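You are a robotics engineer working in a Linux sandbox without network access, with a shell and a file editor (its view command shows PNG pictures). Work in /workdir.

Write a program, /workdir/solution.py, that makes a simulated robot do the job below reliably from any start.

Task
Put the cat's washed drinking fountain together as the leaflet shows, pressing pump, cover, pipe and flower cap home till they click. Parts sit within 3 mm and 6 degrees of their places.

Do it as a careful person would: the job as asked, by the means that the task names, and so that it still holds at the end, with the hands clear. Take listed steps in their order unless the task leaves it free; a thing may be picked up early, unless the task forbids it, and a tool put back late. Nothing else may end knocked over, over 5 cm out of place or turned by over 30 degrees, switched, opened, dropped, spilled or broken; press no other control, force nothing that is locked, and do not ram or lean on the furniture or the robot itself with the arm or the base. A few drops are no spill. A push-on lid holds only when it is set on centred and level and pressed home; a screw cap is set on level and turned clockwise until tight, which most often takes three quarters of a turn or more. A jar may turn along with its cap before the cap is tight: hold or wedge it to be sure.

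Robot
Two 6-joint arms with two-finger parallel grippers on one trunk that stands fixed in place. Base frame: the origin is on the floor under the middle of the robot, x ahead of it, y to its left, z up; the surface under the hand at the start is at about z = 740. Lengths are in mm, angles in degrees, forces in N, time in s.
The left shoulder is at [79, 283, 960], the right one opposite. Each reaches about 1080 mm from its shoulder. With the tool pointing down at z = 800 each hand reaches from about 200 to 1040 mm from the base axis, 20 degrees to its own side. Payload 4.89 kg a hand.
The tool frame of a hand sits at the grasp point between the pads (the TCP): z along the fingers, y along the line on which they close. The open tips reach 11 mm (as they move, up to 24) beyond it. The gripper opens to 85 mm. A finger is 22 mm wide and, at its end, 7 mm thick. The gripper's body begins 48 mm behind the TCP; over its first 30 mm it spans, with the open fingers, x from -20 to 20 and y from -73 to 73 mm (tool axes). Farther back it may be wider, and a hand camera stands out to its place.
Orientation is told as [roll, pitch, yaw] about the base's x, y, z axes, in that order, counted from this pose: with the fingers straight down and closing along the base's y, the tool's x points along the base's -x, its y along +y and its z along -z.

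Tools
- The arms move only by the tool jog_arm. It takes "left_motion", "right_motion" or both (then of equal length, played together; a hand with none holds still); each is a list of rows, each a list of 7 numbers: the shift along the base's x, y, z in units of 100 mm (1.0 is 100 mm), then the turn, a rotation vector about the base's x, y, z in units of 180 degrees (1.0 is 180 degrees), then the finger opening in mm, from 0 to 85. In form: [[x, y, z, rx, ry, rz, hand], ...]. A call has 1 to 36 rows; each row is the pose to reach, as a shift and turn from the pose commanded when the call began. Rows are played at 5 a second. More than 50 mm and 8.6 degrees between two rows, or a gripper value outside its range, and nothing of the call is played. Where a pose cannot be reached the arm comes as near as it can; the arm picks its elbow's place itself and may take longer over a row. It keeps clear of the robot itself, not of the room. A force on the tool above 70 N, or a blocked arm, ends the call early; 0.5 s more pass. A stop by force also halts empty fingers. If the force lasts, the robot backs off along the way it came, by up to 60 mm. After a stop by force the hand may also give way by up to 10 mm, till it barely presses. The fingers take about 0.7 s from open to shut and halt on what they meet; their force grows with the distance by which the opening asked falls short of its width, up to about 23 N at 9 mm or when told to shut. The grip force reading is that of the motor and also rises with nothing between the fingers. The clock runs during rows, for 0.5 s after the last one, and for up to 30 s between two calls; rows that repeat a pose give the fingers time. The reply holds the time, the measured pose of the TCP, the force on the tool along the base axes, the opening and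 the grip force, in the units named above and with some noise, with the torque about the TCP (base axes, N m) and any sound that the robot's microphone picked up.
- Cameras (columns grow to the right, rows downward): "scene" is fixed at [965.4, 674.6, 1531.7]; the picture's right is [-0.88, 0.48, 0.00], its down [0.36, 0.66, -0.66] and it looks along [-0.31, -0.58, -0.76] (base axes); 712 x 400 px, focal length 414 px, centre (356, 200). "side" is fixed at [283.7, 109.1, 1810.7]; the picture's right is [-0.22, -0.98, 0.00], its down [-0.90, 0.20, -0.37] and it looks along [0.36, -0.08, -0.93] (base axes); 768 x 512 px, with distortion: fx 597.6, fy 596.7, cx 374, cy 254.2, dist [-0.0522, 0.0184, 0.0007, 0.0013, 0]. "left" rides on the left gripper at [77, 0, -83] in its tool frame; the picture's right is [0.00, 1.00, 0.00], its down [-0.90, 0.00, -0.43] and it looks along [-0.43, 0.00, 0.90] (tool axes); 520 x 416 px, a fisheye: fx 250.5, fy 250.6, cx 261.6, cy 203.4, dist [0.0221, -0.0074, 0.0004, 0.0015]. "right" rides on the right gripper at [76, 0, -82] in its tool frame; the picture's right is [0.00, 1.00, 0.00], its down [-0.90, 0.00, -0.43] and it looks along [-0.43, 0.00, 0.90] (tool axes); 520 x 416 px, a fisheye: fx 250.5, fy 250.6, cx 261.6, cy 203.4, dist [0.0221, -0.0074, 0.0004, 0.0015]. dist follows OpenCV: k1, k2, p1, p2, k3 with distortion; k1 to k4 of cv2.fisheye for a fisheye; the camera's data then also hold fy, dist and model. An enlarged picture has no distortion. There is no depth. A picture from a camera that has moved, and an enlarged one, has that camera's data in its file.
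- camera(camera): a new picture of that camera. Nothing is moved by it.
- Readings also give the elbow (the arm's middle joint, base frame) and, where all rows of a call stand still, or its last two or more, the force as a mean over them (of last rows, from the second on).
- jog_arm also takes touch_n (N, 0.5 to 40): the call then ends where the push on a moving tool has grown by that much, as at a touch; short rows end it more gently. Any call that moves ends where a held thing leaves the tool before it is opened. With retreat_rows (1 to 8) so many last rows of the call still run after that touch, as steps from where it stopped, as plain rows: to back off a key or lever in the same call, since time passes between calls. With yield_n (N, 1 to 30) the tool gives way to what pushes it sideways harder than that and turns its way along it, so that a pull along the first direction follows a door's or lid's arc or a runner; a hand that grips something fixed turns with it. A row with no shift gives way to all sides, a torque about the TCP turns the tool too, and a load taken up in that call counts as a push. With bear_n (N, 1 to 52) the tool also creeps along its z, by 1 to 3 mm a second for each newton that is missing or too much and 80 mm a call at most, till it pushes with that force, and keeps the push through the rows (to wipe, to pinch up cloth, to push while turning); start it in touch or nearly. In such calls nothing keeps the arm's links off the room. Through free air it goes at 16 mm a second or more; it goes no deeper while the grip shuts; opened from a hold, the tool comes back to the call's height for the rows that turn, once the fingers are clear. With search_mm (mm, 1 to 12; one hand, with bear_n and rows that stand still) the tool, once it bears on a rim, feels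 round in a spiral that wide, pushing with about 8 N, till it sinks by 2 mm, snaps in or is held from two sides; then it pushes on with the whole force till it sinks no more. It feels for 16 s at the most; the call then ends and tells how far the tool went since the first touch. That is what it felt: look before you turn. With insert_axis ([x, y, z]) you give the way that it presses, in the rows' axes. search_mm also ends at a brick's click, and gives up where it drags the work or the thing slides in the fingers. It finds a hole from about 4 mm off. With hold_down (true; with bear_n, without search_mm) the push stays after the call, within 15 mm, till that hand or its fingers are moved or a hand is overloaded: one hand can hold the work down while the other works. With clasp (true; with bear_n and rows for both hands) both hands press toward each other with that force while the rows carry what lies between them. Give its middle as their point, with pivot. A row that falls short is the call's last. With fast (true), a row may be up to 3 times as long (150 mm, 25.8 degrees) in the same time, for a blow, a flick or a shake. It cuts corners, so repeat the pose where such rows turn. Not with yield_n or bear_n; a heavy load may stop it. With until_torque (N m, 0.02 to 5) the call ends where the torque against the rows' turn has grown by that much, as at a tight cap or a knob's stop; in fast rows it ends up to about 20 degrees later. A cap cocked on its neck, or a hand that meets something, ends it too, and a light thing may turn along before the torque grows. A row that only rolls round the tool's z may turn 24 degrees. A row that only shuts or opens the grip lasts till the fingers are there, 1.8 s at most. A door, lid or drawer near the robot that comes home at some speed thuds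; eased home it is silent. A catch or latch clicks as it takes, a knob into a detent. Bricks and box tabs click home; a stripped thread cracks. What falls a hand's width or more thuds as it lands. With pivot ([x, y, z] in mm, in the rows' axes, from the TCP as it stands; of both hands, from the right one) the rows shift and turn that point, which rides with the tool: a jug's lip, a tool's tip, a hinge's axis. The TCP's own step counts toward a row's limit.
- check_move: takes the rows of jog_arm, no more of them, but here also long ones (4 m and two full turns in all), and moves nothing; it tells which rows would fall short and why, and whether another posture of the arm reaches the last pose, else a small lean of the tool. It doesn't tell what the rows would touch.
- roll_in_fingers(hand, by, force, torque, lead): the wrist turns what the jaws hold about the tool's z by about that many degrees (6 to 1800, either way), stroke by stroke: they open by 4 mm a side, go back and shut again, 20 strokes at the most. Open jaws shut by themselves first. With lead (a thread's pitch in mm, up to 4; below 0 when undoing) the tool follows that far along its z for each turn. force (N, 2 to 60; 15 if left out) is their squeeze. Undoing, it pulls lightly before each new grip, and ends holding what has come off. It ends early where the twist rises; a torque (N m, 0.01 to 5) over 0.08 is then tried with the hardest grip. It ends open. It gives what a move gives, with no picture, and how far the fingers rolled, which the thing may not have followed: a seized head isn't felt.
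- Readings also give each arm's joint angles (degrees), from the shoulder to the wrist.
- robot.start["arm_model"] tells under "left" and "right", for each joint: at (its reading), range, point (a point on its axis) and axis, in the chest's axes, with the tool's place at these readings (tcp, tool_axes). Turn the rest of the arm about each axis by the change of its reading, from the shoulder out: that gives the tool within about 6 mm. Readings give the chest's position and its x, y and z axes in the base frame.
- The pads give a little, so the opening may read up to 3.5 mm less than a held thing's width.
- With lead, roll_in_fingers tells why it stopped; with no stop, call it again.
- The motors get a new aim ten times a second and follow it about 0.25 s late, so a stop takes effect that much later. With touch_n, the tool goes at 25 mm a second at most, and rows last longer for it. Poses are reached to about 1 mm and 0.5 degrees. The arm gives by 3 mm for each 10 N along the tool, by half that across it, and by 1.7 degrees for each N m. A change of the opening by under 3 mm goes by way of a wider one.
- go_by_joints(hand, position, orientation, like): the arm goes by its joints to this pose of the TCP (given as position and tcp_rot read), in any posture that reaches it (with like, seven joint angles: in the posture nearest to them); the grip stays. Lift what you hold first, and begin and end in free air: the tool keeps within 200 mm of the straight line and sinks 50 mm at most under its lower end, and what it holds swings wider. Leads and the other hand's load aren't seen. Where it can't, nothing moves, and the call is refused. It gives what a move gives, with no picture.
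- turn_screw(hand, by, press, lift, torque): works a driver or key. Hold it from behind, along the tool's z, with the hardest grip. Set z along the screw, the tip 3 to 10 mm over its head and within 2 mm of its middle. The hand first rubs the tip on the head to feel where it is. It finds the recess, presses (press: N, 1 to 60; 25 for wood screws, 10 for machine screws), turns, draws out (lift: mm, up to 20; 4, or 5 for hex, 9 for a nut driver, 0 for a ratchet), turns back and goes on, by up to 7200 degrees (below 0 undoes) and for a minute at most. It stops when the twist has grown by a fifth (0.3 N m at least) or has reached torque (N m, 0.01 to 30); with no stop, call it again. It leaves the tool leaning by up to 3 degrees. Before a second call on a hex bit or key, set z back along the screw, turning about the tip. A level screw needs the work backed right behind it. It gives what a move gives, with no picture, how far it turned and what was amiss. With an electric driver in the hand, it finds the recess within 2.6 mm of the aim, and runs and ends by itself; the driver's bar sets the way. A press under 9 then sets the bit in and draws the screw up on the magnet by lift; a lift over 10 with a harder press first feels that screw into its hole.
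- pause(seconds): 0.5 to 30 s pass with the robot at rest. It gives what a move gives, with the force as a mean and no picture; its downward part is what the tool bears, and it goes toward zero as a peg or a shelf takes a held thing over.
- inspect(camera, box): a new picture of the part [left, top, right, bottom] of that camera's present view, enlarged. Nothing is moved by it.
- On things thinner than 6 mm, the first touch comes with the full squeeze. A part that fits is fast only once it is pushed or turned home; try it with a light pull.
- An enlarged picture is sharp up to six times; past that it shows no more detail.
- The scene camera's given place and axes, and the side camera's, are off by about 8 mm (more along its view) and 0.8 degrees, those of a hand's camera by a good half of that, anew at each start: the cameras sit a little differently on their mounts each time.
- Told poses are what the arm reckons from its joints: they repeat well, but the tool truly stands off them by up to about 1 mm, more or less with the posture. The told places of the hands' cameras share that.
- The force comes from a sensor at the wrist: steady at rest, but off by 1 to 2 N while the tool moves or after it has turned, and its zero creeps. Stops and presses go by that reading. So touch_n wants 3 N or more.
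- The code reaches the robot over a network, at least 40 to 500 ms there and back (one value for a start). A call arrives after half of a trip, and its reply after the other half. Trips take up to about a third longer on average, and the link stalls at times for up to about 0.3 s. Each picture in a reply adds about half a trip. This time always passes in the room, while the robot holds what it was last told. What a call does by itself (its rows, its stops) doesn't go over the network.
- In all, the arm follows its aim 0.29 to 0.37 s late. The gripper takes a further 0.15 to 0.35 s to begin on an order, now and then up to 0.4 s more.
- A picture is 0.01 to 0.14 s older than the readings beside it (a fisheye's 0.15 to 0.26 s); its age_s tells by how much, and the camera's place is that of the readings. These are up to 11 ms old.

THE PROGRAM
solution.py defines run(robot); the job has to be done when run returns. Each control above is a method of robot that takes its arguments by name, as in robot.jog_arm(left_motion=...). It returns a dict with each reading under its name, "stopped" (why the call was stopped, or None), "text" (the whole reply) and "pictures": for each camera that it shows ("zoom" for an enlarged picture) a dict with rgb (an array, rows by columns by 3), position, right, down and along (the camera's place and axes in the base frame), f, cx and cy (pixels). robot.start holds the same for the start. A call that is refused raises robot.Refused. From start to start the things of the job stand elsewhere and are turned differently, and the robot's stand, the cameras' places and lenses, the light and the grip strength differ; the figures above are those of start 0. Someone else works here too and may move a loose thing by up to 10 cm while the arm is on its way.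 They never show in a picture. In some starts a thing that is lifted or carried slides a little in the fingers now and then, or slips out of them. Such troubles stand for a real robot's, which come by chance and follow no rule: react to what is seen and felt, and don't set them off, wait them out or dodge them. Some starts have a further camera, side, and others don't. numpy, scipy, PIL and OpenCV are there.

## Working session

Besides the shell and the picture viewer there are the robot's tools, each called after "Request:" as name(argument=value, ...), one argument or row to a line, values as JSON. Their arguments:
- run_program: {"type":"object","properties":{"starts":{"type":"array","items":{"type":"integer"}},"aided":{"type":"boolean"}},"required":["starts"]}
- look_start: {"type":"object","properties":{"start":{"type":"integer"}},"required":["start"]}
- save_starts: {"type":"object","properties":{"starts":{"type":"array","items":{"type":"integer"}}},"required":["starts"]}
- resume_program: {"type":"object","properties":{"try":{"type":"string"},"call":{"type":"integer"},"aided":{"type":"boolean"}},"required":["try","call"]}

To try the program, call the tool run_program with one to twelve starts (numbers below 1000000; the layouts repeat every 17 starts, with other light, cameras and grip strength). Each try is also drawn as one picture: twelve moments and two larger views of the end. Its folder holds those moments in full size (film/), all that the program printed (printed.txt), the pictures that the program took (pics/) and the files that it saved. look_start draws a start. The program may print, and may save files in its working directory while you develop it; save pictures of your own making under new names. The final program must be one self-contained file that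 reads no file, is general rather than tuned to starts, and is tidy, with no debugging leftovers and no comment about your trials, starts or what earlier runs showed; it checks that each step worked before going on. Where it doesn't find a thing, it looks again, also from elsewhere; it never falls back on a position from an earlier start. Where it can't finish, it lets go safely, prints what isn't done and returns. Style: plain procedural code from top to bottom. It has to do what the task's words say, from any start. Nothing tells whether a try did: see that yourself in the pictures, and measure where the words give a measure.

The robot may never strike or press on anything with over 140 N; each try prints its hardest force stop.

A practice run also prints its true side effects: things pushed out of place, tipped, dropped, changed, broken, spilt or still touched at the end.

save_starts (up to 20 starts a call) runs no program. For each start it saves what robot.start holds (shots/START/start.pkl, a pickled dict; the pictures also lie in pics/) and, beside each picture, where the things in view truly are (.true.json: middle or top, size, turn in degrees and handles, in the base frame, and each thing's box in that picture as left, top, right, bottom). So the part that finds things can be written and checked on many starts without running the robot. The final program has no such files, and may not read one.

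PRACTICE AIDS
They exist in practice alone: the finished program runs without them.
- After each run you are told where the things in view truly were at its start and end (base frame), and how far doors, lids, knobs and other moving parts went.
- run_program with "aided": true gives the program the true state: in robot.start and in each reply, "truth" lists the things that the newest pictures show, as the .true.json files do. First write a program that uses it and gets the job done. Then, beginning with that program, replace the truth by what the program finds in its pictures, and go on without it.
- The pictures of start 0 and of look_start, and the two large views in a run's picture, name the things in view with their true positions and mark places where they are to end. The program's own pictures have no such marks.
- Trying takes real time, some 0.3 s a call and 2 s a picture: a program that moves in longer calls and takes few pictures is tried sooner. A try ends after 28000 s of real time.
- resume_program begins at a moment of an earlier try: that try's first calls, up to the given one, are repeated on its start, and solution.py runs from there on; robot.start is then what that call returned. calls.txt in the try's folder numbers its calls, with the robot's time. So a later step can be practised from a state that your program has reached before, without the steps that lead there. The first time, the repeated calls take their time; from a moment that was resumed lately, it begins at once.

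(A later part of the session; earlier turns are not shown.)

```bash
cd /workdir; cat src/5_motion.py
```

```text
# ---------------------------------------------------------------- the arms

CELL = 1.0  # The arm moves on a grid this fine.
RUN_UP = 5


def new_arm(start, hand):
    """An arm's dimensions from its model, and the place of its camera."""
    model = start["arm_model"][hand]
    point, across = np.array(model["point"]), np.array(model["axis"][1])
    base = np.array(start["chest position"]) + point[0] @ np.array(start["chest axes"])
    return {"base": base,
            "offset": (point[5] - point[0]) @ across,
            "upper": np.linalg.norm(np.cross(point[3] - point[1], across)),
            "fore": np.linalg.norm(np.cross(point[4] - point[3], across)),
            "wrist": abs((point[6] - point[5]) @ model["axis"][5]),
            "hand": (model["tcp"] - point[5]) @ model["tool_axes"][2],
            "rest": frame([base[0] + 370, 1.15 * base[1], TABLE_Z + 390], tool_axes(0)),
            "lens": start["pictures"][hand],
            "mount": inverse(read_tool(start, hand)) @ told_camera(start["pictures"][hand]),
            "correction": np.eye(4), "aim": read_tool(start, hand), "opening": 85.0}


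def read_tool(reply, hand):
    axes = Rotation.from_euler("xyz", reply[hand + "_tcp_rot"], degrees=True).as_matrix()
    return frame(reply[hand + "_position"], axes @ DOWN_AXES)


def tool_of(job, hand):
    return read_tool(job["reply"], hand)


def posture(arm, tool):
    """The arm's heading, its wrist's roll, its stretch (1 is straight) and its wrist's three corners."""
    centre = tool[:3, 3] - arm["hand"] * tool[:3, 2]
    out = centre - arm["base"]
    azimuth = heading(out) - np.degrees(np.arcsin(np.clip(arm["offset"] / np.hypot(out[0], out[1]), -1, 1)))
    across = toward(azimuth + 90)
    link = unit(np.cross(tool[:3, 2], across))
    roll = np.degrees(np.arctan2(link @ tool[:3, 1], -link @ tool[:3, 0]))
    bend = centre - arm["wrist"] * link
    first = bend - arm["offset"] * across
    stretch = np.linalg.norm(first - arm["base"]) / (arm["upper"] + arm["fore"])
    return azimuth, roll, stretch, np.array([centre, bend, first])


def reaches(arm, tool):
    azimuth, roll, stretch, _ = posture(arm, tool)
    return abs(roll) < 160 and 0.24 < stretch < 0.985 and abs(tool[:3, 2] @ toward(azimuth + 90)) < 0.9


def path_between(arm, start, end, pace):
    """Poses on a straight line, gentle at both ends, turning the way that the wrist's range allows."""
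    yaws, leans = [], []
    for pose in (start, end):
        (yaw, lean), (azimuth, roll, _, _) = yaw_and_lean(pose), posture(arm, pose)
        yaws.append(azimuth - roll + wrap(yaw - azimuth + roll))
        leans.append(lean)
    degrees = abs(yaws[1] - yaws[0]) + np.linalg.norm(leans[1] - leans[0])
    rows = int(max(np.linalg.norm(end[:3, 3] - start[:3, 3]) / pace, degrees / 8.4)) + 1
    shares = np.r_[np.arange(rows) + 0.5, rows] / rows if rows > 1 else [1]
    return [frame(start[:3, 3] + (end[:3, 3] - start[:3, 3]) * s,
                  tool_axes(yaws[0] + (yaws[1] - yaws[0]) * s, leans[0] + (leans[1] - leans[0]) * s)) for s in shares]


def apart(a, b):
    """How far apart two poses are; a degree counts as 2 mm."""
    return max(np.linalg.norm(a[:3, 3] - b[:3, 3]), 2 * np.linalg.norm(turn_vector(a[:3, :3] @ b[:3, :3].T)))


def listen(job):
    """Keeps track of the joints that are fast. Where one pops, it is the weakest."""
    for sound in re.findall("snap|pop", job["reply"].get("heard") or ""):
        if sound == "snap":
            job["clicked"].add(job["pushed"])
        else:
            job["clicked"].discard(next((kind for kind in WEAKEST_FIRST if kind in job["clicked"]), None))


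def jog(job, hand, poses, **limits):
    """Plays poses as the rows of one call, and keeps track of the pose that is commanded."""
    arm = job["arms"][hand]
    start = arm["aim"]
    rows = np.round([[*(pose[:3, 3] - start[:3, 3]) / 100, *turn_vector(pose[:3, :3] @ start[:3, :3].T) / 180,
                      arm["opening"]] for pose in poses], 3)
    job["reply"] = job["robot"].jog_arm(**{hand + "_motion": rows.tolist()}, **limits)
    listen(job)
    end, here = frame(start[:3, 3] + 100 * rows[-1, :3], turn(180 * rows[-1, 3:6]) @ start[:3, :3]), tool_of(job, hand)
    trust = 1.0 if job["reply"]["stopped"] or apart(here, end) > 10 else 0.15 * (apart(start, end) > 25)
    arm["aim"] = frame(end[:3, 3] + trust * (here[:3, 3] - end[:3, 3]),
                       turn(trust * turn_vector(here[:3, :3] @ end[:3, :3].T)) @ end[:3, :3])
    return job["reply"]


def move(job, hand, *stops, pace=47):
    """Takes the hand through free air from stop to stop."""
    arm, ahead, shortfalls = job["arms"][hand], list(stops), 0
    while ahead:
        here = arm["aim"]
        legs = [path_between(arm, a, b, pace) for a, b in zip([here] + ahead, ahead)]
        poses = [pose for leg in legs for pose in leg] + [ahead[-1]]
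        count = min(len(poses), 36)
        turns = [np.linalg.norm(turn_vector(pose[:3, :3] @ here[:3, :3].T)) for pose in poses[:count]]
        count = next((i for i, degrees in enumerate(turns) if degrees > 170), count)
        if jog(job, hand, poses[:count])["stopped"]:
            raise RuntimeError(f"the {hand} arm was stopped: {job['reply']['stopped']}")
        done = int((np.cumsum([len(leg) for leg in legs]) <= count).sum())
        if apart(tool_of(job, hand), poses[count - 1]) > 5:
            done, shortfalls = min(done, len(ahead) - 1), shortfalls + 1
        if shortfalls > 1:
            raise RuntimeError(f"the {hand} arm fell short of its pose")
        ahead = ahead[done:]


def set_fingers(job, hand, opening, rows=3):
    job["arms"][hand]["opening"] = float(np.clip(opening, 0, 85))
    return jog(job, hand, [job["arms"][hand]["aim"]] * rows)[hand + "_gripper_width"]


def hand_view(job, hand, picture):
    arm, told = job["arms"][hand], told_camera(picture)
    return new_view(picture, told @ arm["correction"], told @ inverse(arm["mount"]),
                    job["reply"][hand + "_gripper_width"])


def look_wide(job, hand):
    return hand_view(job, hand, job["robot"].camera(camera=hand)["pictures"][hand])


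def look_at(job, hand, point, radius):
    """An enlarged picture of a ball round a point, from where the hand is."""
    arm = job["arms"][hand]
    local = carry(inverse(tool_of(job, hand) @ arm["mount"] @ arm["correction"]), point)
    size = np.array(arm["lens"]["rgb"].shape[1::-1])
    centre = np.clip(lens_pixels(arm["lens"], local), 45, size - 45)
    half = max(arm["lens"]["f"] * np.arcsin(min(radius / np.linalg.norm(local), 0.75)), 38)
    box = np.r_[np.maximum(centre - half, 0), np.minimum(centre + half, size)]
    reply = job["robot"].inspect(camera=hand, box=[int(v) for v in box])
    return dict(hand_view(job, hand, reply["pictures"]["zoom"]), aim=point)


def vantage(arm, point, distance, yaw=0.0, pitch=0.0, roll=0.0):
    """A tool pose whose camera looks at a point, leaning as far as the arm's reach demands."""
    azimuth = posture(arm, frame(point, DOWN_AXES))[0]
    aim = carry(arm["mount"], [0, -0.15 * distance, distance])
    for extra in sorted(range(-50, 30, 5), key=abs):
        axes = turn((pitch + extra) * toward(azimuth + 90)) @ tool_axes(azimuth + yaw, roll * toward(azimuth))
        pose = frame(np.maximum(point - axes @ aim, [-np.inf, -np.inf, TRAVEL_Z - 22]), axes)
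        if reaches(arm, pose) and posture(arm, pose)[2] < 0.97:
            return pose
    raise RuntimeError("a place to look from is out of reach")


def raised(tool):
    return shifted(tool, max(TRAVEL_Z - tool[2, 3], 0) * UP)


def park(job, hand):
    here, rest = tool_of(job, hand), job["arms"][hand]["rest"]
    if np.linalg.norm(here[:3, 3] - rest[:3, 3]) > 20:
        move(job, hand, raised(here), rest)


def carrying_pose(job, tool):
    """The tool just so high over its place that the hand and its load clear everything round them."""
    hand, kind = job["hand"], job["load"]
    hull = box_points(np.vstack([hand_boxes(GRIPS[kind][0]), CAMERA_BOXES]), 3)
    points = carry(tool, np.vstack([hull, carry(job["held"], SHAPES[kind]["skin"])]))
    rise = job["board"][2, 3] + 42 - points[:, 2].min()
    for name, pose in all_but(job):
        skin, middle = carry(pose, SHAPES[name]["skin"]), middle_of(name, pose)
        reach = np.linalg.norm((skin - middle)[:, :2], axis=1).max()
        near = np.linalg.norm((points - middle)[:, :2], axis=1) < reach + 30
        rise = max(rise, skin[:, 2].max() + 14 - points[near, 2].min(initial=np.inf))
    while tool[2, 3] + rise < TRAVEL_Z \
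            and crowding(job, hand, shifted(tool, rise * UP), (85,), NO_POINTS, NO_POINTS) > 3:
        rise += 10
    return shifted(tool, rise * UP)


def low_road(job, start, end):
    """Poses between two places along which a load stays low, so that it can't fall far."""
    poses = [start] + path_between(job["arms"][job["hand"]], start, end, 30)
    heights = np.array([carrying_pose(job, pose)[2, 3] for pose in poses])
    heights[[0, -1]] = np.maximum(heights[[0, -1]], [start[2, 3], end[2, 3]])
    ramps = [heights - 30 * np.maximum(abs(np.arange(len(poses)) - i) - 1, 0) for i in range(len(poses))]
    return [shifted(pose, (ramp.max() - pose[2, 3]) * UP) for pose, ramp in zip(poses, ramps)]


def travel(job, hand, goal):
    """Parks the other hand, and goes up and over everything to the goal."""
    park(job, HANDS[hand == "left"])
    job["hand"], here = hand, tool_of(job, hand)
    if job["load"]:
        move(job, hand, *low_road(job, here, goal), goal)
    else:
        move(job, hand, *[raised(pose) for pose in (here, goal) if pose[2, 3] < TRAVEL_Z - 5], goal)


def settle(job, hand, goal, point):
    """Brings a point of the tool frame closely over its goal. Only a long hop shifts the arm's grid."""
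    move(job, hand, goal)
    for hop in range(6):
        miss = (carry(goal, point) - carry(tool_of(job, hand), point)) * [1, 1, 0]
        note('settle', miss, job['arms'][hand]['aim'][:2, 3] - tool_of(job, hand)[:2, 3], turn_vector(goal[:3, :3] @ tool_of(job, hand)[:3, :3].T))  #DBG
        if np.linalg.norm(miss) < 0.25 + 0.07 * hop:
            break
        aim = frame(np.r_[(tool_of(job, hand)[:3, 3] + miss)[:2], goal[2, 3]], goal[:3, :3])
        aside = shifted(aim, 16 * toward(heading(job["board"][:3, 0]) - 30 - 24 * hop))
        jog(job, hand, [aside, aside, aim, aim, aim])


def slide(job, hand, rise, pace=4.0):
    """Goes straight up or down, slowly enough to stay in one column of the arm's grid."""
    arm = job["arms"][hand]
    rows = int(min(abs(rise) / pace + 1, 34))
    start = frame(np.r_[tool_of(job, hand)[:2, 3], arm["aim"][2, 3]], arm["aim"][:3, :3])
    if jog(job, hand, [shifted(start, rise * min(row / rows, 1) * UP) for row in range(1, rows + 2)])["stopped"]:
        raise RuntimeError(f"the {hand} arm was stopped: {job['reply']['stopped']}")


def feel_along(job, hand, way, distance, pace, force):
    """Goes that far along a way at a steady pace (mm a row); tells whether it met something."""
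    start, rows = job["arms"][hand]["aim"], int(np.clip(distance / pace + 1, 1, 34))
    shares = np.r_[np.arange(rows) + 0.5, rows, rows] / rows
    return bool(jog(job, hand, [shifted(start, way * distance * s) for s in shares], touch_n=force)["stopped"])


def step_to(job, hand, aim):
    """Makes one short step and gives the force at rest."""
    reply = jog(job, hand, [aim] * 3)
    return np.array(reply.get(hand + "_mean force", reply[hand + "_force"]))


def ease_down(job, hand, steps, force, side_force):
    """Goes down cell by cell, feeling at rest, till a sound or too much force; gives the steps and the push.

    The first three steps go through free air. They give the force's zero, and bring the commanded pose to
    the middle of its cell: near a border, a step down may throw the hand sideways by a whole cell.
    """
    arm, places, zeros = job["arms"][hand], [], []
    trace_ = []  #DBG
    for done in range(1, steps + 1):
        if done <= 3:
            places.append(tool_of(job, hand)[:2, 3])
        aim = frame(np.r_[np.mean(places, 0), arm["aim"][2, 3] - CELL], arm["aim"][:3, :3])
        felt = step_to(job, hand, aim)
        zeros += [felt] * (done <= 3)
        push = felt - np.mean(zeros[-2:], 0)
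        trace_.append('%d:%.1f/%.1f/%.1f@%.1f,%.1f,%.1f' % (done, *push @ turn([0, 0, posture(arm, aim)[0]]), *(job['reply'][hand + '_position'] - aim[:3, 3]) @ turn([0, 0, posture(arm, aim)[0]])))  #DBG
        if job["reply"].get("heard") or job["reply"]["stopped"] or push[2] > force \
                or np.linalg.norm(push[:2]) > side_force:
            break
    note('ease', job['pushed'], *trace_, job['reply'].get('heard') or '')  #DBG
    return done, push


def run_down(job, hand, distance):
    """Lowers a part that is threaded on its mate in short steps, as far as it runs freely."""
    arm, places = job["arms"][hand], [tool_of(job, hand)[:2, 3]]
    forces = [step_to(job, hand, arm["aim"])]
    trace_ = []  #DBG
    for _ in range(int(distance / (3 * CELL) + 0.3)):
        places.append(tool_of(job, hand)[:2, 3])
        aim = frame(np.r_[np.mean(places[-4:], 0), arm["aim"][2, 3] - 3 * CELL], arm["aim"][:3, :3])
        forces.append(step_to(job, hand, aim))
        push = forces[-1] - np.median(forces[:3], 0)
        trace_.append('%.1f/%.1f/%.1f@%.1f,%.1f' % (*push @ turn([0, 0, posture(arm, aim)[0]]), *(job['reply'][hand + '_position'][:2] - places[0]) @ turn([0, 0, posture(arm, aim)[0]])[:2, :2]))  #DBG
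        if job["reply"].get("heard") or job["reply"]["stopped"] or push[2] > 4 or np.linalg.norm(push[:2]) > 1.6:
            break
    note('run', job['pushed'], *trace_, job['reply'].get('heard') or '')  #DBG


def ease_up(job, hand, steps):
    for _ in range(steps):
        jog(job, hand, [shifted(job["arms"][hand]["aim"], CELL * UP)])
```

```bash
cd /workdir; cat src/6_plan.py; cat src/hooks.py
```

```text
# ---------------------------------------------------------------- choosing a grip

# Width where it is held; heights over its foot of the fingertips and of the top of the wall that they hold.
GRIPS = {"motor": (39.9, 8, 22), "impeller": (21.9, 17.5, 24), "cover": (39.7, 3, 15), "sleeve": (58.7, 10, 29),
         "pipe": (18, 52, 83), "tray": (27.9, 10, 18.2), "pod": (45.8, 6.5, 14.2), "lid": (29.9, 11, 25),
         "collar": (26, 4, 14), "ring": (26, 4, 14), "cap": (25.9, 2.5, 11)}
MOST_LEAN = 62
NO_POINTS = np.zeros((0, 3))
CAMERA_BOXES = np.array([[(0, -10, -135), (70, 10, -100)], [(62, -19, -116), (102, 19, -76)]])


def built(job, kind):
    return next((pose for name, pose in job["built"] if name == kind), None)


def all_but(job, *poses):
    """All things on the table but those at the given poses."""
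    return [(kind, pose) for kind, pose in job["built"] + job["loose"] + job["pegs"]
            if not any(pose is other for other in poses)]


def tip_on_axis(height, yaw, pitch, aside, opening):
    """The tool in a part's frame, with a point of its tips' end on the part's axis; aside is toward the low corner."""
    axes = turn([0, 0, yaw]) @ turn([0, pitch, 0]) @ DOWN_AXES
    return frame(height * UP - axes @ [-np.sign(pitch) * aside, 0, tip_reach(opening)], axes)


def grip_pose(kind, yaw, pitch, aside):
    """The tool in a part's frame, pitched about the line on which the fingers close: from above, aside or below."""
    width, height, top = GRIPS[kind]
    if 60 < abs(pitch) < 120:
        return tip_on_axis((height + top) / 2, yaw, pitch, 0, width) @ frame([0, 0, 6])
    rise = (11 - aside) * abs(np.sin(np.radians(pitch)))
    if abs(pitch) >= 120:
        return tip_on_axis(max(min(top, SHAPES[kind]["height"] - 2.5) - rise, height + 1), yaw, pitch, -aside, width)
    return tip_on_axis(min(height + rise, top - 4), yaw, pitch, aside, width)


def skin_of(parts, near):
    """Points all over those of the parts that are near a point."""
    points = np.vstack([carry(pose, SHAPES[kind]["skin"]) for kind, pose in parts] + [NO_POINTS])
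    return points[np.linalg.norm(points - near, axis=1) < 190]


def box_points(boxes, count):
    """So many points along each way through each box, corners included."""
    shares = np.array(list(np.ndindex(count, count, count)))[:, None] / (count - 1)
    return (boxes[:, 0] + shares * (boxes[:, 1] - boxes[:, 0])).reshape(-1, 3)


def gap_to(points, tool, boxes):
    """The least gap, up to 8 mm, between points and the hand on its way in along its own axis."""
    local, gap = carry(inverse(tool), points).T, 8.0
    for low, high in boxes:
        x, y, z = local[:, local[2] < high[2] + gap]
        beyond = np.array([np.maximum(low[0] - x, x - high[0]), np.maximum(low[1] - y, y - high[1]), z - high[2]])
        gap = np.sqrt(np.square(beyond.clip(0)).sum(0).min(initial=gap ** 2))
    return gap


def crowding(job, hand, tool, openings, own, others):
    """A cost for how near the hand comes to the part it takes, other parts, the ground, leaflet and robot."""
    board = job["board"]
    boxes = np.concatenate([hand_boxes(opening) for opening in openings] + [CAMERA_BOXES])
    corners = carry(tool, box_points(boxes, 2))
    wrist = posture(job["arms"][hand], tool)[3]
    outer = np.vstack([corners, wrist - 55 * UP + 30 * board[:3, 1], wrist + 60 * board[:3, 1]])
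    behind = carry(inverse(board), outer)
    leaflet = 160 + 0.35 * behind[:, 2] - behind[:, 1]
    leaflet = np.maximum(leaflet + max(carry(inverse(board), tool[:3, 3])[1] - 115, 0), behind[:, 2] - 275).min()
    robot = np.maximum(outer[:, 0] - 175, outer[:, 2] - TABLE_Z - 100).min()
    ground = min((outer[:, 2] - ground_under(board, outer)).min(), gap_to(job["rim"], tool, boxes))
    if min(leaflet, robot) < 0 or ground < 1.2 or gap_to(own, tool, hand_boxes(openings[0])) < 0.7:
        return np.inf
    gap = gap_to(others, tool, boxes)
    return 3 * max(7 - gap, 0) + 2 * max(2.5 - ground, 0) + 0.2 * max(25 - leaflet, 0) if gap >= 1 else np.inf


def strain(arm, *tools):
    """A cost for poses near the ends of an arm's reach; it keeps off the trunk and the other arm."""
    if not all(reaches(arm, tool) for tool in tools):
        return np.inf
    _, rolls, stretches, wrists = zip(*(posture(arm, tool) for tool in tools))
    x, y, _ = np.array([wrist[0] for wrist in wrists]).T
    across = -np.sign(arm["base"][1]) * y
    if np.any((across > 345) | ((x < 260) & (across > -320))
              | (np.hypot(x - arm["base"][0], y + arm["base"][1]) < 340)):
        return np.inf
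    return 200 * max(max(stretches) - 0.94, 0) + 100 * max(0.3 - min(stretches), 0) + 0.02 * max(np.abs(rolls))


def hover_over(grasp):
    back = -grasp[:3, 2]
    return shifted(grasp, back * np.clip((TRAVEL_Z - grasp[2, 3]) / back[2], 60, 190))


def lean_of(tool):
    return np.degrees(np.arccos(np.clip(-tool[2, 2], -1, 1)))


def best_setting(job, hand, kind, grip, seats, roll, others):
    """The cheapest way to set a gripped part on one of the seats: cost, tool pose and seat."""
    arm, width = job["arms"][hand], GRIPS[kind][0]
    tools = [seat @ grip for seat in seats]
    most_lean = min(min(map(lean_of, tools)) + 3, MOST_LEAN)
    costs = [strain(arm, tool, raised(tool)) + 0.02 * abs(posture(arm, tool)[1] - roll)
             if lean_of(tool) < most_lean else np.inf for tool in tools]
    options = [(np.inf, None, None)]
    for i in np.argsort(costs):
        if costs[i] == np.inf or len(options) > 4:
            break
        cost = costs[i] + crowding(job, hand, tools[i], (width + 9, width), NO_POINTS, others)
        options += [(cost, tools[i], seats[i])] * bool(cost < np.inf)
    return min(options, key=lambda option: option[0])


def grips_for(kind, pose, tilt, most_pitch):
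    """Grips on a part as it rests from which it can be set down at a tilt; each with a cost, in the part's frame."""
    downhill = heading(pose[2, :3]) if 5 < tilt_of(pose) < 175 else 0
    grips = []
    for pitch in [pitch for pitch in range(-176, 180, 8) if abs(abs(pitch) - tilt) <= most_pitch]:
        usual, cost = min(90 - abs(90 - abs(pitch)), 38.5) / 3.5, 0.5 * abs(abs(pitch) - tilt)
        for aside in (usual, usual / 2, 0) if tilt_of(pose) > 30 and 0 < abs(pitch) and abs(abs(pitch) - 90) >= 30 else (usual,):
            grips += [(cost, grip_pose(kind, downhill + yaw, pitch, aside)) for yaw in range(0, 360, 15)]
    if kind in REVERSIBLE:
        grips += [(cost, end_over_end(kind) @ grip) for cost, grip in grips]
    return grips


def grasps_on(job, kind, pose, grips, others):
    """Goes through grips on a part, the easiest first: their cost, that of their crowding, hand, grip and opening."""
    width, options = GRIPS[kind][0], []
    own, near = skin_of([(kind, pose)], pose[:3, 3]), skin_of(others, pose[:3, 3])
    for cost, grip in grips:
        grasp = pose @ grip
        for hand, arm in job["arms"].items() if lean_of(grasp) < MOST_LEAN else ():
            hover = hover_over(grasp)
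            effort = 0.25 * lean_of(grasp) + strain(arm, grasp, hover, raised(hover), raised(grasp))
            failures = sum(hand == other and apart(grasp, tried) < 50 for other, tried in job["failed grasps"])
            options += [(cost + effort + 3 * (hand != job["hand"]) + 15 * failures, hand, grip)] * bool(effort < np.inf)
    for cost, hand, grip in sorted(options, key=lambda option: option[0]):
        tight, play = min((14 - play + crowding(job, hand, pose @ grip, (width + play, width), own, near), play)
                          for play in (14, 8))
        yield cost, tight, hand, grip, width + play


def plan_grip(job, kind, pose, seats, most_pitch):
    """The hand, grasp and opening with which a part is best taken and brought to one of the seats, or None."""
    others, plans, best = all_but(job, pose), [], np.inf
    round_seat = skin_of(others, seats[0][:3, 3])
    grips = grips_for(kind, pose, round(tilt_of(seats[0])), most_pitch)
    for cost, tight, hand, grip, opening in grasps_on(job, kind, pose, grips, others):
        if cost >= best or len(plans) > 14:
            break
        if cost + tight < best:
            upright = end_over_end(kind) if kind in REVERSIBLE and grip[2, 2] > 0 else np.eye(4)
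            roll = posture(job["arms"][hand], pose @ grip)[1]
            total = cost + tight + best_setting(job, hand, kind, upright @ grip, seats, roll, round_seat)[0]
            plans += [{"cost": total, "hand": hand, "grasp": pose @ grip, "opening": opening, "seen": pose,
                       "pose": pose @ upright}] * bool(total < np.inf)
            best = min(best, total)
    return min(plans, key=lambda plan: plan["cost"], default=None)


def plan_press(job, kind):
    """The hand, tool pose and opening with which the fingertips come down on a built part.

    They come down shut, but on the cover they stand astride its nozzle, and lean away from the pipe.
    """
    pose, opening, height = built(job, kind), 0, SHAPES[kind]["height"]
    if kind == "cover":
        opening, height = 23, 15.9
    leaning = kind == "cover" and built(job, "pipe") is not None
    others = skin_of(all_but(job, pose), pose[:3, 3])
    options = []
    for hand, arm in job["arms"].items():
        for yaw in range(0, 360, 15):
            for pitch in (28, -28, 33, -33) if leaning else (0,):
                tool = frame(pose[:3, 3]) @ tip_on_axis(height, yaw, pitch, 11, opening)
                cost = strain(arm, tool, raised(tool)) + 3 * (hand != job["hand"])
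                if cost < np.inf:
                    cost += crowding(job, hand, shifted(tool, 2 * UP), (opening,), NO_POINTS, others)
                options.append((cost, hand, tool))
    cost, hand, tool = min(options, key=lambda option: option[0])
    if cost == np.inf:
        raise RuntimeError(f"no finger gets at the {kind} to press it")
    return hand, tool, opening


def clear_spots(job, kind, others):
    """Up to three places on the board with room for a part, within easy reach."""
    x, y, _ = BOARD_SIZE / 2 - span_of(kind) - 4
    points = carry(job["board"], grid(np.arange(-x, x, 8), np.arange(-y, y, 8), 0)).reshape(-1, 3)
    room = np.min([np.linalg.norm((points - middle_of(name, pose))[:, :2], axis=1)
                   - (span_of(name) if tilt_of(pose) > 10 else SHAPES[name]["radius"]) for name, pose in others], 0)
    room -= span_of(kind)
    merit = np.minimum(room, 45) - 0.08 * np.linalg.norm(points - carry(job["board"], [60, -30, 0]), axis=1)
    spots = []
    for i in np.argsort(-merit):
        if room[i] > 5 and len(spots) < 3 and all(np.linalg.norm(points[i] - spot) > 80 for spot in spots):
            spots.append(points[i])
    return spots


def rests_for(job, kind, leaving=()):
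    """Sets of poses in which a part may be put down on a clear spot, with the most pitch for a grip on it.

    Upright comes first, then on its side with room for the hand that is to stand it up, then on its head.
    """
    def can_be_stood_up(pose):
        grips = [(cost, grip) for cost, grip in grips_for(kind, pose, 0, 48) if lean_of(pose @ grip) < 48]
        return any(tight < 12 for _, tight, *_ in grasps_on(job, kind, pose, grips, others))

    others = all_but(job, *leaving)
    for tilt in (0, 90, 180) if kind in TURNABLE else (0, 90) if kind in REVERSIBLE else (0,):
        for spot in clear_spots(job, kind, others):
            stances = [(tilt * toward(way), spot[2]) for way in range(0, 360, 24 if tilt == 90 else 360)]
            poses = [pose for pose in poses_over(kind, spot, stances, np.inf) if tilt != 90 or can_be_stood_up(pose)]
            if poses:
                yield [seat for pose in poses for seat in spun(pose)], 56


# ---------------------------------------------------------------- practice hooks (not in the final program)
import pickle, time, traceback, os, base64
np.set_printoptions(precision=2, suppress=True, linewidth=200, legacy='1.25')
_LOG = open('log.txt', 'w'); _STATE = {'t': 0, 'calls': 0, 'shots': [], 'truth': None}
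_RESUME = None
_DROPS = 0


def note(*a):
    print(f"[{_STATE['calls']} {_STATE['t']:.0f}s]", *[np.round(x, 2) if isinstance(x, float) else x for x in a], file=_LOG, flush=True)


def snapshot(view, items, text):
    im = view['picture']['rgb'][:, :, ::-1].copy()
    for kind, pose in items:
        for u in shown_edges(view, kind, pose, every=3)[1]:
            cv2.circle(im, (int((u[0] - .5) * 16), int((u[1] - .5) * 16)), 14, (0, 0, 255), -1, cv2.LINE_AA, 4)
    text = f"{_STATE['calls']} {text}"
    cv2.putText(im, text, (4, 26), 0, 0.9, (0, 0, 0), 5); cv2.putText(im, text, (4, 26), 0, 0.9, (0, 255, 255), 2)
    n = len(_STATE['shots']); _STATE['shots'].append(text)
    cv2.imwrite(f"s{n:03d}_{text.split()[1]}.jpg", im, [1, 88])
    p = dict(view['picture']); p['rgb'] = cv2.imencode('.png', p['rgb'])[1]
    pickle.dump(({**{k: view.get(k) for k in ('camera', 'tool', 'opening', 'aim')}, 'picture': p}, items, text), open(f"s{n:03d}.pkl", 'wb'))


def checkpoint(job, name):
    keep = {k: v for k, v in job.items() if k not in ('robot', 'reply')}
    keep['arms'] = {h: {k: v for k, v in a.items() if k in ('correction', 'opening')} for h, a in job['arms'].items()}
    pickle.dump(keep, open(f"ck_{_STATE['calls']}_{name}.pkl", 'wb'))
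    note('checkpoint', name)
    if _STATE['truth']:
        B = [t for t in _STATE['truth'] if 'bowl' in t['name']]
        for t in _STATE['truth']:
            if name in t['name'] or (name == 'setback' and (t['tilt'] or (job['load'] or ORDER[min(len(job['built']) - 1, 12)]) in t['name'])) or (name == 'survey' and 'bowl' in t['name']): note('  truth', t['name'], t['centre'], t['foot_top_z'], 'tilt', t['tilt'], 'yaw', t['yaw'], 'bowl', B and B[0]['centre'])


def _drop_now(kw):
    """Stress test: lets a part fall from the fingers at a random moment of its way."""
    import sys
    job = _STATE.get('job')
    if not _DROPS or not job or not job['load'] or job['hand'] + '_motion' not in kw: return None
    rng = _STATE.setdefault('rng', np.random.default_rng(int(job['robot'].start['pictures']['scene']['rgb'].sum())))
    key = len(job['built'])
    plan = _STATE.setdefault('plans', {})
    if key not in plan: plan[key] = rng.choice(['lift', 'carry', 'line'], p=[.2, .68, .12]) if rng.random() < _DROPS else None
    names, f = [], sys._getframe()
    while f: names.append(f.f_code.co_name); f = f.f_back
    rows = kw[job['hand'] + '_motion']
    phase = 'carry' if 'travel' in names and 'put_in' in names else 'lift' if 'take' in names and rows[-1][2] > 0.205 else 'line' if 'slide' in names and rows[-1][2] < -0.05 else ''
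    if plan[key] != phase: return None
    plan[key] = None
    k = int(rng.integers(0, len(rows)))
    rows = (rows + [rows[-1]] * 3)[:k + 3][:36]
    return [r[:6] + [min(GRIPS[job['load']][0] + 12, 85) if i >= k - 1 else r[6]] for i, r in enumerate(rows)], phase


def restore(job):
    _STATE['job'] = job
    if _RESUME is None: return False
    keep = pickle.loads(base64.b64decode(_RESUME))
    for h, a in keep.pop('arms').items(): job['arms'][h].update(a)
    job.update(keep)
    return True


class _Spy:
    def __init__(self, robot):
        self._r = robot; self.start = robot.start; self.Refused = robot.Refused
        if _RESUME: self.start = dict(robot.start, pictures={h: robot.camera(camera=h)['pictures'][h] for h in HANDS})
    def __getattr__(self, name):
        def call(**kw):
            _STATE['calls'] += 1
            drop = _drop_now(kw) if name == 'jog_arm' else None
            if drop:
                job = _STATE['job']; h = job['hand']; _STATE['calls'] += 1; job['setbacks'] -= 1
                r = self._r.jog_arm(**{h + '_motion': drop[0]})
                note('DROP', job['load'], drop[1], (read_tool(r, h) @ job['held'])[:3, 3].round(), r.get('heard'))
                r2 = self._r.jog_arm(**{h + '_motion': [[0] * 7] * 5})
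                r = dict(r2, stopped='the held thing left the tool', heard=' '.join(filter(None, [r.get('heard'), r2.get('heard')])))
            else:
                r = getattr(self._r, name)(**kw)
            _STATE['t'] = r.get('time', _STATE['t'])
            if r.get('truth'): _STATE['truth'] = r['truth']
            extra = {k: v for k, v in kw.items() if not k.endswith('_motion')}
            odd = {k: v for k, v in r.items() if not k.startswith(('left', 'right', 'chest', 'stopped in')) and k not in ('time', 'text', 'pictures', 'truth', 'arm_model') and v}
            if odd.get('stopped'): odd['stopped'] = odd['stopped'][:70]
            if name != 'jog_arm' and odd: note('   ' + name, odd)
            if name == 'jog_arm' and odd:
                h = 'left' if 'left_motion' in kw else 'right'
                note('   jog', extra, 'F', r[h + '_force'], 'w', r[h + '_gripper_width'], 'z', r[h + '_position'][2], odd)
            return r
        return call


_run = run
def run(robot):
    t0 = time.process_time()
    try:
        _run(_Spy(robot))
    except Exception:
        note(traceback.format_exc()); print(traceback.format_exc()[-120:])
    print('sim', _STATE['t'], 'cpu', round(time.process_time() - t0), 'calls', _STATE['calls'])
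```

```bash
cd /workdir; sed -n 1,290p src/7_work.py
```

```text
# ---------------------------------------------------------------- taking bearings

def nearest_hand(job, point):
    return min(HANDS, key=lambda hand: np.linalg.norm(job["arms"][hand]["base"] - point))


def calibrate(job, hand, bowl):
    """Learns how a hand's camera sits on its mount, from four sides of the bowl; gives the bowl's pose or None."""
    arm, views = job["arms"][hand], []
    arm["correction"] = np.eye(4)
    for angles in ((-80, 0, 0), (0, 0, 20), (0, -10, -20), (80, 0, 0)):
        travel(job, hand, vantage(arm, middle_of("bowl", bowl), 280, *angles))
        view = look_at(job, hand, middle_of("bowl", bowl), 115)
        sight = unit(view["aim"] - view["camera"][:3, 3])
        guesses = [shifted(bowl, depth * sight) for depth in range(-27, 28, 3)]
        view["support"], view["bowl"] = best_fit(view, "bowl", guesses, 35, (10, 10, 10, 1, 1, 1))
        note('bowl view', round(view['support'], 2))  #DBG
        snapshot(view, [('bowl', view['bowl'])], f"bowl {view['support']:.2f}")  #DBG
        if view["support"] < 0.25:
            return None
        bowl = frame(view["bowl"][:3, 3] + (bowl - view["bowl"])[2, 3] / sight[2] * sight)
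        views.append(view)
    arm["correction"], bowl, quality = fit_mount(views, bowl)
    note('calibrated', hand, arm['correction'][:3, 3], turn_vector(arm['correction'][:3, :3]), bowl[:3, 3], quality)  #DBG
    return bowl if quality > max(0.36, 0.7 * max(view["support"] for view in views)) else None


def take_bearings(job):
    """Finds the bowl, calibrates both hand cameras on it and finds the board."""
    pictures = {name: job["robot"].camera(camera=name)["pictures"][name] if job["setbacks"] else picture
                for name, picture in job["robot"].start["pictures"].items()}
    views = [hand_view(job, name, picture) if name in HANDS else new_view(picture, told_camera(picture))
             for name, picture in pictures.items()]
    for point in bowl_places(views):
        if any(np.linalg.norm(point - arm["base"]) > 1080 for arm in job["arms"].values()):
            continue
        first = nearest_hand(job, point)
        bowl = calibrate(job, HANDS[first == "left"], frame(point))
        bowl = bowl if bowl is None else calibrate(job, first, bowl)
        if bowl is not None:
            travel(job, first, vantage(job["arms"][first], bowl[:3, 3] - [40, 0, 0], 430))
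            score, job["board"] = fit_board([look_wide(job, first)], bowl)
            note('board', score, job['board'][:3, 3], heading(job['board'][:3, 0]))  #DBG
            job["built"] = [("bowl", frame(bowl[:3, 3], job["board"][:3, :3]))]
            return
    for hand in HANDS:
        park(job, hand)
    raise RuntimeError("the bowl wasn't found")


def look_over(job, point, yaw):
    """Four sharp views of the table round a point."""
    hand = nearest_hand(job, point)
    travel(job, hand, vantage(job["arms"][hand], point, 400, yaw))
    return [look_at(job, hand, point + job["board"][:3, :2] @ (x, y), 145) for x in (-80, 80) for y in (-90, 90)]


def survey(job):
    """Looks over the table for all parts that aren't built in, each time from other places."""
    along, across, yaw = ((0, -20, 0), (40, -50, 35), (-40, 20, -35))[job["surveys"] % 3]
    points = [carry(job["board"], [x + along, across, 0]) for x in (-320, 0, 320)]
    points.sort(key=lambda point: nearest_hand(job, point) != job["hand"])
    views = [view for point in points for view in look_over(job, point, yaw)]
    if job["surveys"] == 0:
        x, y, _ = BOARD_SIZE / 2
        job["board"] = refine_board(views, job["board"])
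        job["rim"] = carry(job["board"], trace([(x, y, 0), (-x, y, 0), (-x, -y, 0), (x, -y, 0), (x, y, 0)], 4)[:, :3])
        job["built"] = [("bowl", frame(built(job, "bowl")[:3, 3], job["board"][:3, :3]))]
    spots, job["surveys"] = busy_spots(job["board"], views), job["surveys"] + 1
    found, missing = find_parts(job["board"], spots, ORDER[len(job["built"]) - 1:], job["built"] + job["pegs"])
    job["loose"] = found + [part for part in job["loose"] if part[0] in missing and not overlaps(found, *part)]
    for view in views: snapshot(view, job['loose'], 'survey')  #DBG
    checkpoint(job, 'survey')  #DBG
    for kind in dict.fromkeys(missing):
        if sum(name == kind for name, _ in job["built"] + job["loose"]) < ORDER.count(kind):
            hunt(job, kind, spots)
    job["astray"] = False


def two_views(job, point, radius):
    """Close views of a place from two sides, or none where neither hand gets there."""
    for hand in sorted(HANDS, key=lambda hand: hand != nearest_hand(job, point)):
        arm, views = job["arms"][hand], []
        for yaws in ((-75, 75), (-20, 100), (-100, 20)):
            try:
                poses = [vantage(arm, point, 310, yaw) for yaw in yaws]
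            except RuntimeError:
                continue
            if strain(arm, *poses) < np.inf:
                for pose in poses:
                    travel(job, hand, pose)
                    views.append(look_at(job, hand, point, radius))
                return views
    return []


def fallen_near(job, kind, views, point, reach):
    """The pose of a part that two views agree on within reach of a point, or None."""
    offsets = [offset for offset in grid(*[np.arange(-90, 91, 30.0)] * 2, 0).reshape(-1, 3)
               if np.linalg.norm(offset) <= reach]
    hints = fallen_poses(job, [(view, point + offset) for view in views for offset in offsets], kind, 2 if reach else 6)
    fits = [joint_fit(views, kind, pose, job["built"]) for _, pose in hints]
    note('hunt', kind, point.round(), [(round(score, 2), *middle_of(kind, pose).round(), round(tilt_of(pose))) for score, pose in sorted(fits, key=lambda f: -f[0])[:4]])  #DBG
    for view in views: snapshot(view, [(kind, pose) for _, pose in sorted(fits, key=lambda f: -f[0])[:1]], f'hunt {kind}')  #DBG
    for score, pose in sorted(fits, key=lambda fit: -fit[0]):
        if score > 0.38 and not overlaps(job["built"] + job["loose"], kind, pose) \
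                and lowest_of(kind, pose) > ground_under(job["board"], carry(pose, SHAPES[kind]["skin"])).min() - 4:
            view = max(views, key=lambda view: abs(unit(pose[:3, 3] - view["camera"][:3, 3]) @ pose[:3, 2]))
            return pose @ end_over_end(kind) if turned_over(view, kind, pose, job["built"]) else pose
    return None


def hunt(job, kind, spots):
    """Looks closely for a part that doesn't stand free: round where it was last, then where a survey hints at it."""
    bowl, last = built(job, "bowl")[:3, 3], job["last seen"]
    places = [(middle_of(kind, pose), 0) for _, pose in fallen_poses(job, spots, kind, 2)]
    places = [(point, reach) for i, (point, reach) in enumerate(places)
              if all(np.linalg.norm((point - other)[:2]) > 25 for other, _ in places[:i])][:3]
    if last is not None:
        over_bowl = np.linalg.norm((last - bowl)[:2]) < 110
        places.insert(1, (bowl + 40 * UP if over_bowl else np.r_[last[:2], bowl[2] + 10], 90))
    for point, reach in places:
        views = two_views(job, point, span_of(kind) + max(reach, 35))
        pose = fallen_near(job, kind, views, point, reach) if views else None
        if pose is not None:
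            job["loose"].append((kind, pose))
            return


def sight_fountain(job, hand, mate, in_hand=()):
    """Corrects the poses of the built parts, and closely that of one of them; gives how far the fountain was off."""
    large = "bowl" if built(job, "lid") is None else "lid"

    def others(kind):
        return all_but(job, built(job, kind)) + list(in_hand)

    for radius, within in ((105, 8), (220, 120)):
        view = look_at(job, hand, middle_of(large, built(job, large)) + 20 * UP, radius)
        score, pose = best_fit(view, large, [built(job, large)], within, (3, 3, 1.5, 0.15, 0.15, 1),
                               others(large) if within < 10 else in_hand)
        snapshot(view, [(large, pose)], f'sight {large} {score:.2f}')  #DBG
        if score > 0.33:
            break
    else:
        raise RuntimeError("the fountain isn't where it was")
    shift = pose[:3, 3] - built(job, large)[:3, 3]
    note('sight', large, round(score, 2), shift, pose[:3, 3])  #DBG
    job["built"] = [(kind, shifted(place, shift)) for kind, place in job["built"]]
    if mate != large and np.linalg.norm(shift) < 6:
        guess, top = built(job, mate), SHAPES[mate]["height"] * UP
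        view = look_at(job, hand, carry(guess, top), SHAPES[mate]["radius"] + 14)
        score, pose = best_fit(view, mate, [guess], 3, (1, 1, 0.15, 0.3, 0.3, 2), others(mate))
        off = (carry(pose, top) - carry(guess, top)) * [1, 1, 0]
        note('mate', mate, round(score, 2), carry(pose, SHAPES[mate]['height'] * UP) - carry(guess, SHAPES[mate]['height'] * UP), swing(UP, pose[:3, 2]))  #DBG
        snapshot(view, [(mate, pose)], f'mate {mate} {score:.2f}')  #DBG
        if score > 0.25 and np.linalg.norm(off) < (1.5 if mate == "tray" else 4):
            pose = standing(guess[:3, 3] + off, pose)
            job["built"] = [(kind, pose if kind == mate else place) for kind, place in job["built"]]
    return np.linalg.norm(shift)


# ---------------------------------------------------------------- taking a part

def follow(tool, old, new):
    """Moves a tool pose along with a part, leaving the part's spin aside."""
    return shifted(turned_about(tool, old[:3, 3], swing(old[:3, 2], new[:3, 2])), new[:3, 3] - old[:3, 3])


def look_at_loose(job, hand, kind, pose):
    """A close fit of a loose part near where it was seen."""
    middle, others = middle_of(kind, pose), all_but(job)
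    view = look_at(job, hand, middle, span_of(kind) + 18)
    guesses = [pose] + [guess for guess in resting_poses(job["board"], kind, middle)
                        if guess[:3, 2] @ pose[:3, 2] > 0.85 and abs(guess[2, 3] - pose[2, 3]) < 15]
    score, pose = best_fit(view, kind, guesses, 13, RESTING, others)
    if tilt_of(pose) < np.degrees(3.5 / SHAPES[kind]["radius"]):
        level = turned_about(pose, middle_of(kind, pose), swing(pose[:3, 2], UP))
        fit = snap(view, kind, level, (3, 3, 1.5, 0.1, 0.1, 5), others)
        score, pose = fit if fit[0] > score - 0.1 else (score, pose)
    note('loose', kind, round(score, 2), pose[:3, 3], round(tilt_of(pose), 1))  #DBG
    snapshot(view, [(kind, pose)], f'loose {kind} {score:.2f}')  #DBG
    if score < 0.36:
        raise RuntimeError(f"the {kind} isn't where it was")
    if turned_over(view, kind, pose, others):
        job["loose"].append((kind, pose @ end_over_end(kind)))
        job["astray"] = False
        raise RuntimeError(f"the {kind} lies the other way up")
    return pose


def holds(job, hand, kind):
    return -5 < job["reply"][hand + "_gripper_width"] - GRIPS[kind][0] < 3


def look_in_hand(job):
    """Finds the pose of the held part in the tool frame."""
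    hand, kind, held = job["hand"], job["load"], job["held"]
    if not holds(job, hand, kind):
        raise RuntimeError(f"the {kind} has slipped")
    pads, fits = np.array([0, 0, tip_reach(GRIPS[kind][0]) - 4]), []
    for spread in (1, 2.5):
        view = look_at(job, hand, middle_of(kind, tool_of(job, hand) @ held), span_of(kind) + 9 * spread)
        others = [(name, inverse(view["tool"]) @ pose) for name, pose in job["built"]]
        view.update(camera=inverse(view["tool"]) @ view["camera"], tool=np.eye(4))
        guesses = [shifted(turned_about(held, pads, [0, pitch * spread, 0]), [0, 0, slide * spread])
                   for pitch in (0, -5, 5, -11, 11, -18, 18) for slide in (0, -2.5, 2.5, 5)]
        fits.append(best_fit(view, kind, guesses, 7 * spread, IN_FINGERS, others))
        snapshot(view, [(kind, fits[-1][1])], f'held {kind} {fits[-1][0]:.2f}')  #DBG
        if fits[-1][0] > 0.45:
            break
    score, seen = max(fits, key=lambda fit: fit[0])
    note('held', kind, round(score, 2), seen[:3, 3], 'moved', seen[:3, 3] - held[:3, 3], swing(held[:3, 2], seen[:3, 2]))  #DBG
    if score < 0.3:
        raise RuntimeError(f"the {kind} doesn't show in the fingers")
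    job["held"] = seen


def choose_grip(job, kind, poses, seats):
    """The easiest grip on one of some parts: for one of the seats or, failing that, for a clear spot."""
    for places, most_pitch in chain([(seats, 32)] * bool(seats), rests_for(job, kind, poses[:1])):
        plans = [plan_grip(job, kind, pose, places, most_pitch) for pose in poses]
        if any(plans):
            return min(filter(None, plans), key=lambda plan: plan["cost"])
    job["astray"] = True
    raise RuntimeError(f"there is no way to grip the {kind}")


def take(job, kind, plan):
    """Goes to a part, grips it and lifts it. Till that has worked, the part counts as astray."""
    hand, grasp, pose = plan["hand"], plan["grasp"], plan["pose"]
    note('plan', kind, hand, round(plan['cost'], 1), 'lean', round(angle_between(-grasp[:3, 2], UP)), 'pitch', round(angle_between(-grasp[:3, 2], pose[:3, 2])), plan['opening'])  #DBG
    for place in ("loose", "built"):
        job[place] = [part for part in job[place] if part[1] is not plan["seen"]]
    job["astray"], job["last seen"], job["arms"][hand]["opening"] = True, grasp[:3, 3], 85.0
    job["failed grasps"].append((hand, grasp))
    travel(job, hand, hover_over(grasp))
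    for near in (False, True):
        if near:
            job["arms"][hand]["opening"] = min(plan["opening"], 85)
            x, _, z = carry(inverse(grasp) @ pose, SHAPES[kind]["skin"]).T
            move(job, hand, grasp @ frame([0, 0, z[abs(x) < 15].min() - tip_reach(GRIPS[kind][0]) - 22]))
        seen = look_at_loose(job, hand, kind, pose)
        grasp, pose = follow(grasp, pose, seen), seen
    way = grasp[:3, 2]
    distance = (grasp[:3, 3] - tool_of(job, hand)[:3, 3]) @ way - 8
    move(job, hand, shifted(grasp, -distance * way))
    if feel_along(job, hand, way, distance, 3, 7):
        raise RuntimeError(f"the fingers met something on their way to the {kind}")
    held = inverse(tool_of(job, hand)) @ pose
    set_fingers(job, hand, 0, 5)
    note('gripped', kind, job['reply'][hand + '_gripper_width'], job['reply'][hand + '_gripper_force'], 'miss', tool_of(job, hand)[:3, 3] - grasp[:3, 3])  #DBG
    if not holds(job, hand, kind):
        raise RuntimeError(f"the fingers missed the {kind}")
    job.update(load=kind, held=held, astray=False, misses=0)
    job["failed grasps"].pop()
    if kind == "pipe" and tilt_of(pose) < 5 and not job["pegs"]:
        job["pegs"] = [("peg", frame(pose[:3, 3]))]
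    move(job, hand, shifted(tool_of(job, hand), 20 * UP), pace=8)
    move(job, hand, carrying_pose(job, tool_of(job, hand)), pace=25)
    look_in_hand(job)


def let_go(job):
    """Opens the fingers a little, lifts them clear and opens them wide."""
    hand = job["hand"]
    set_fingers(job, hand, job["reply"][hand + "_gripper_width"] + 9.5, 5)
    if job["load"]:
        job["last seen"], job["load"] = (tool_of(job, hand) @ job["held"])[:3, 3], None
    move(job, hand, raised(tool_of(job, hand)))
    set_fingers(job, hand, 85)


def set_aside(job):
    """Puts the held part down on a clear spot, as nearly upright as the hand can; only then is its pose known."""
    hand, kind, held = job["hand"], job["load"], job["held"]
    tool, spots, seat = tool_of(job, hand), clear_spots(job, kind, all_but(job)), None
    if not spots:
        raise RuntimeError(f"there is no room for the {kind}")
    roll = posture(job["arms"][hand], tool)[1]
    for seats, _ in rests_for(job, kind):
        _, setting, seat = best_setting(job, hand, kind, inverse(held), seats, roll,
                                        skin_of(all_but(job), seats[0][:3, 3]))
        if setting is not None:
            break
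    else:
        setting = frame(spots[0], tool_axes(yaw_and_lean(tool)[0]))
        lowest = min(lowest_of(kind, setting @ held), setting[2, 3] - 24)
        setting = shifted(setting, (job["board"][2, 3] - lowest) * UP)
```

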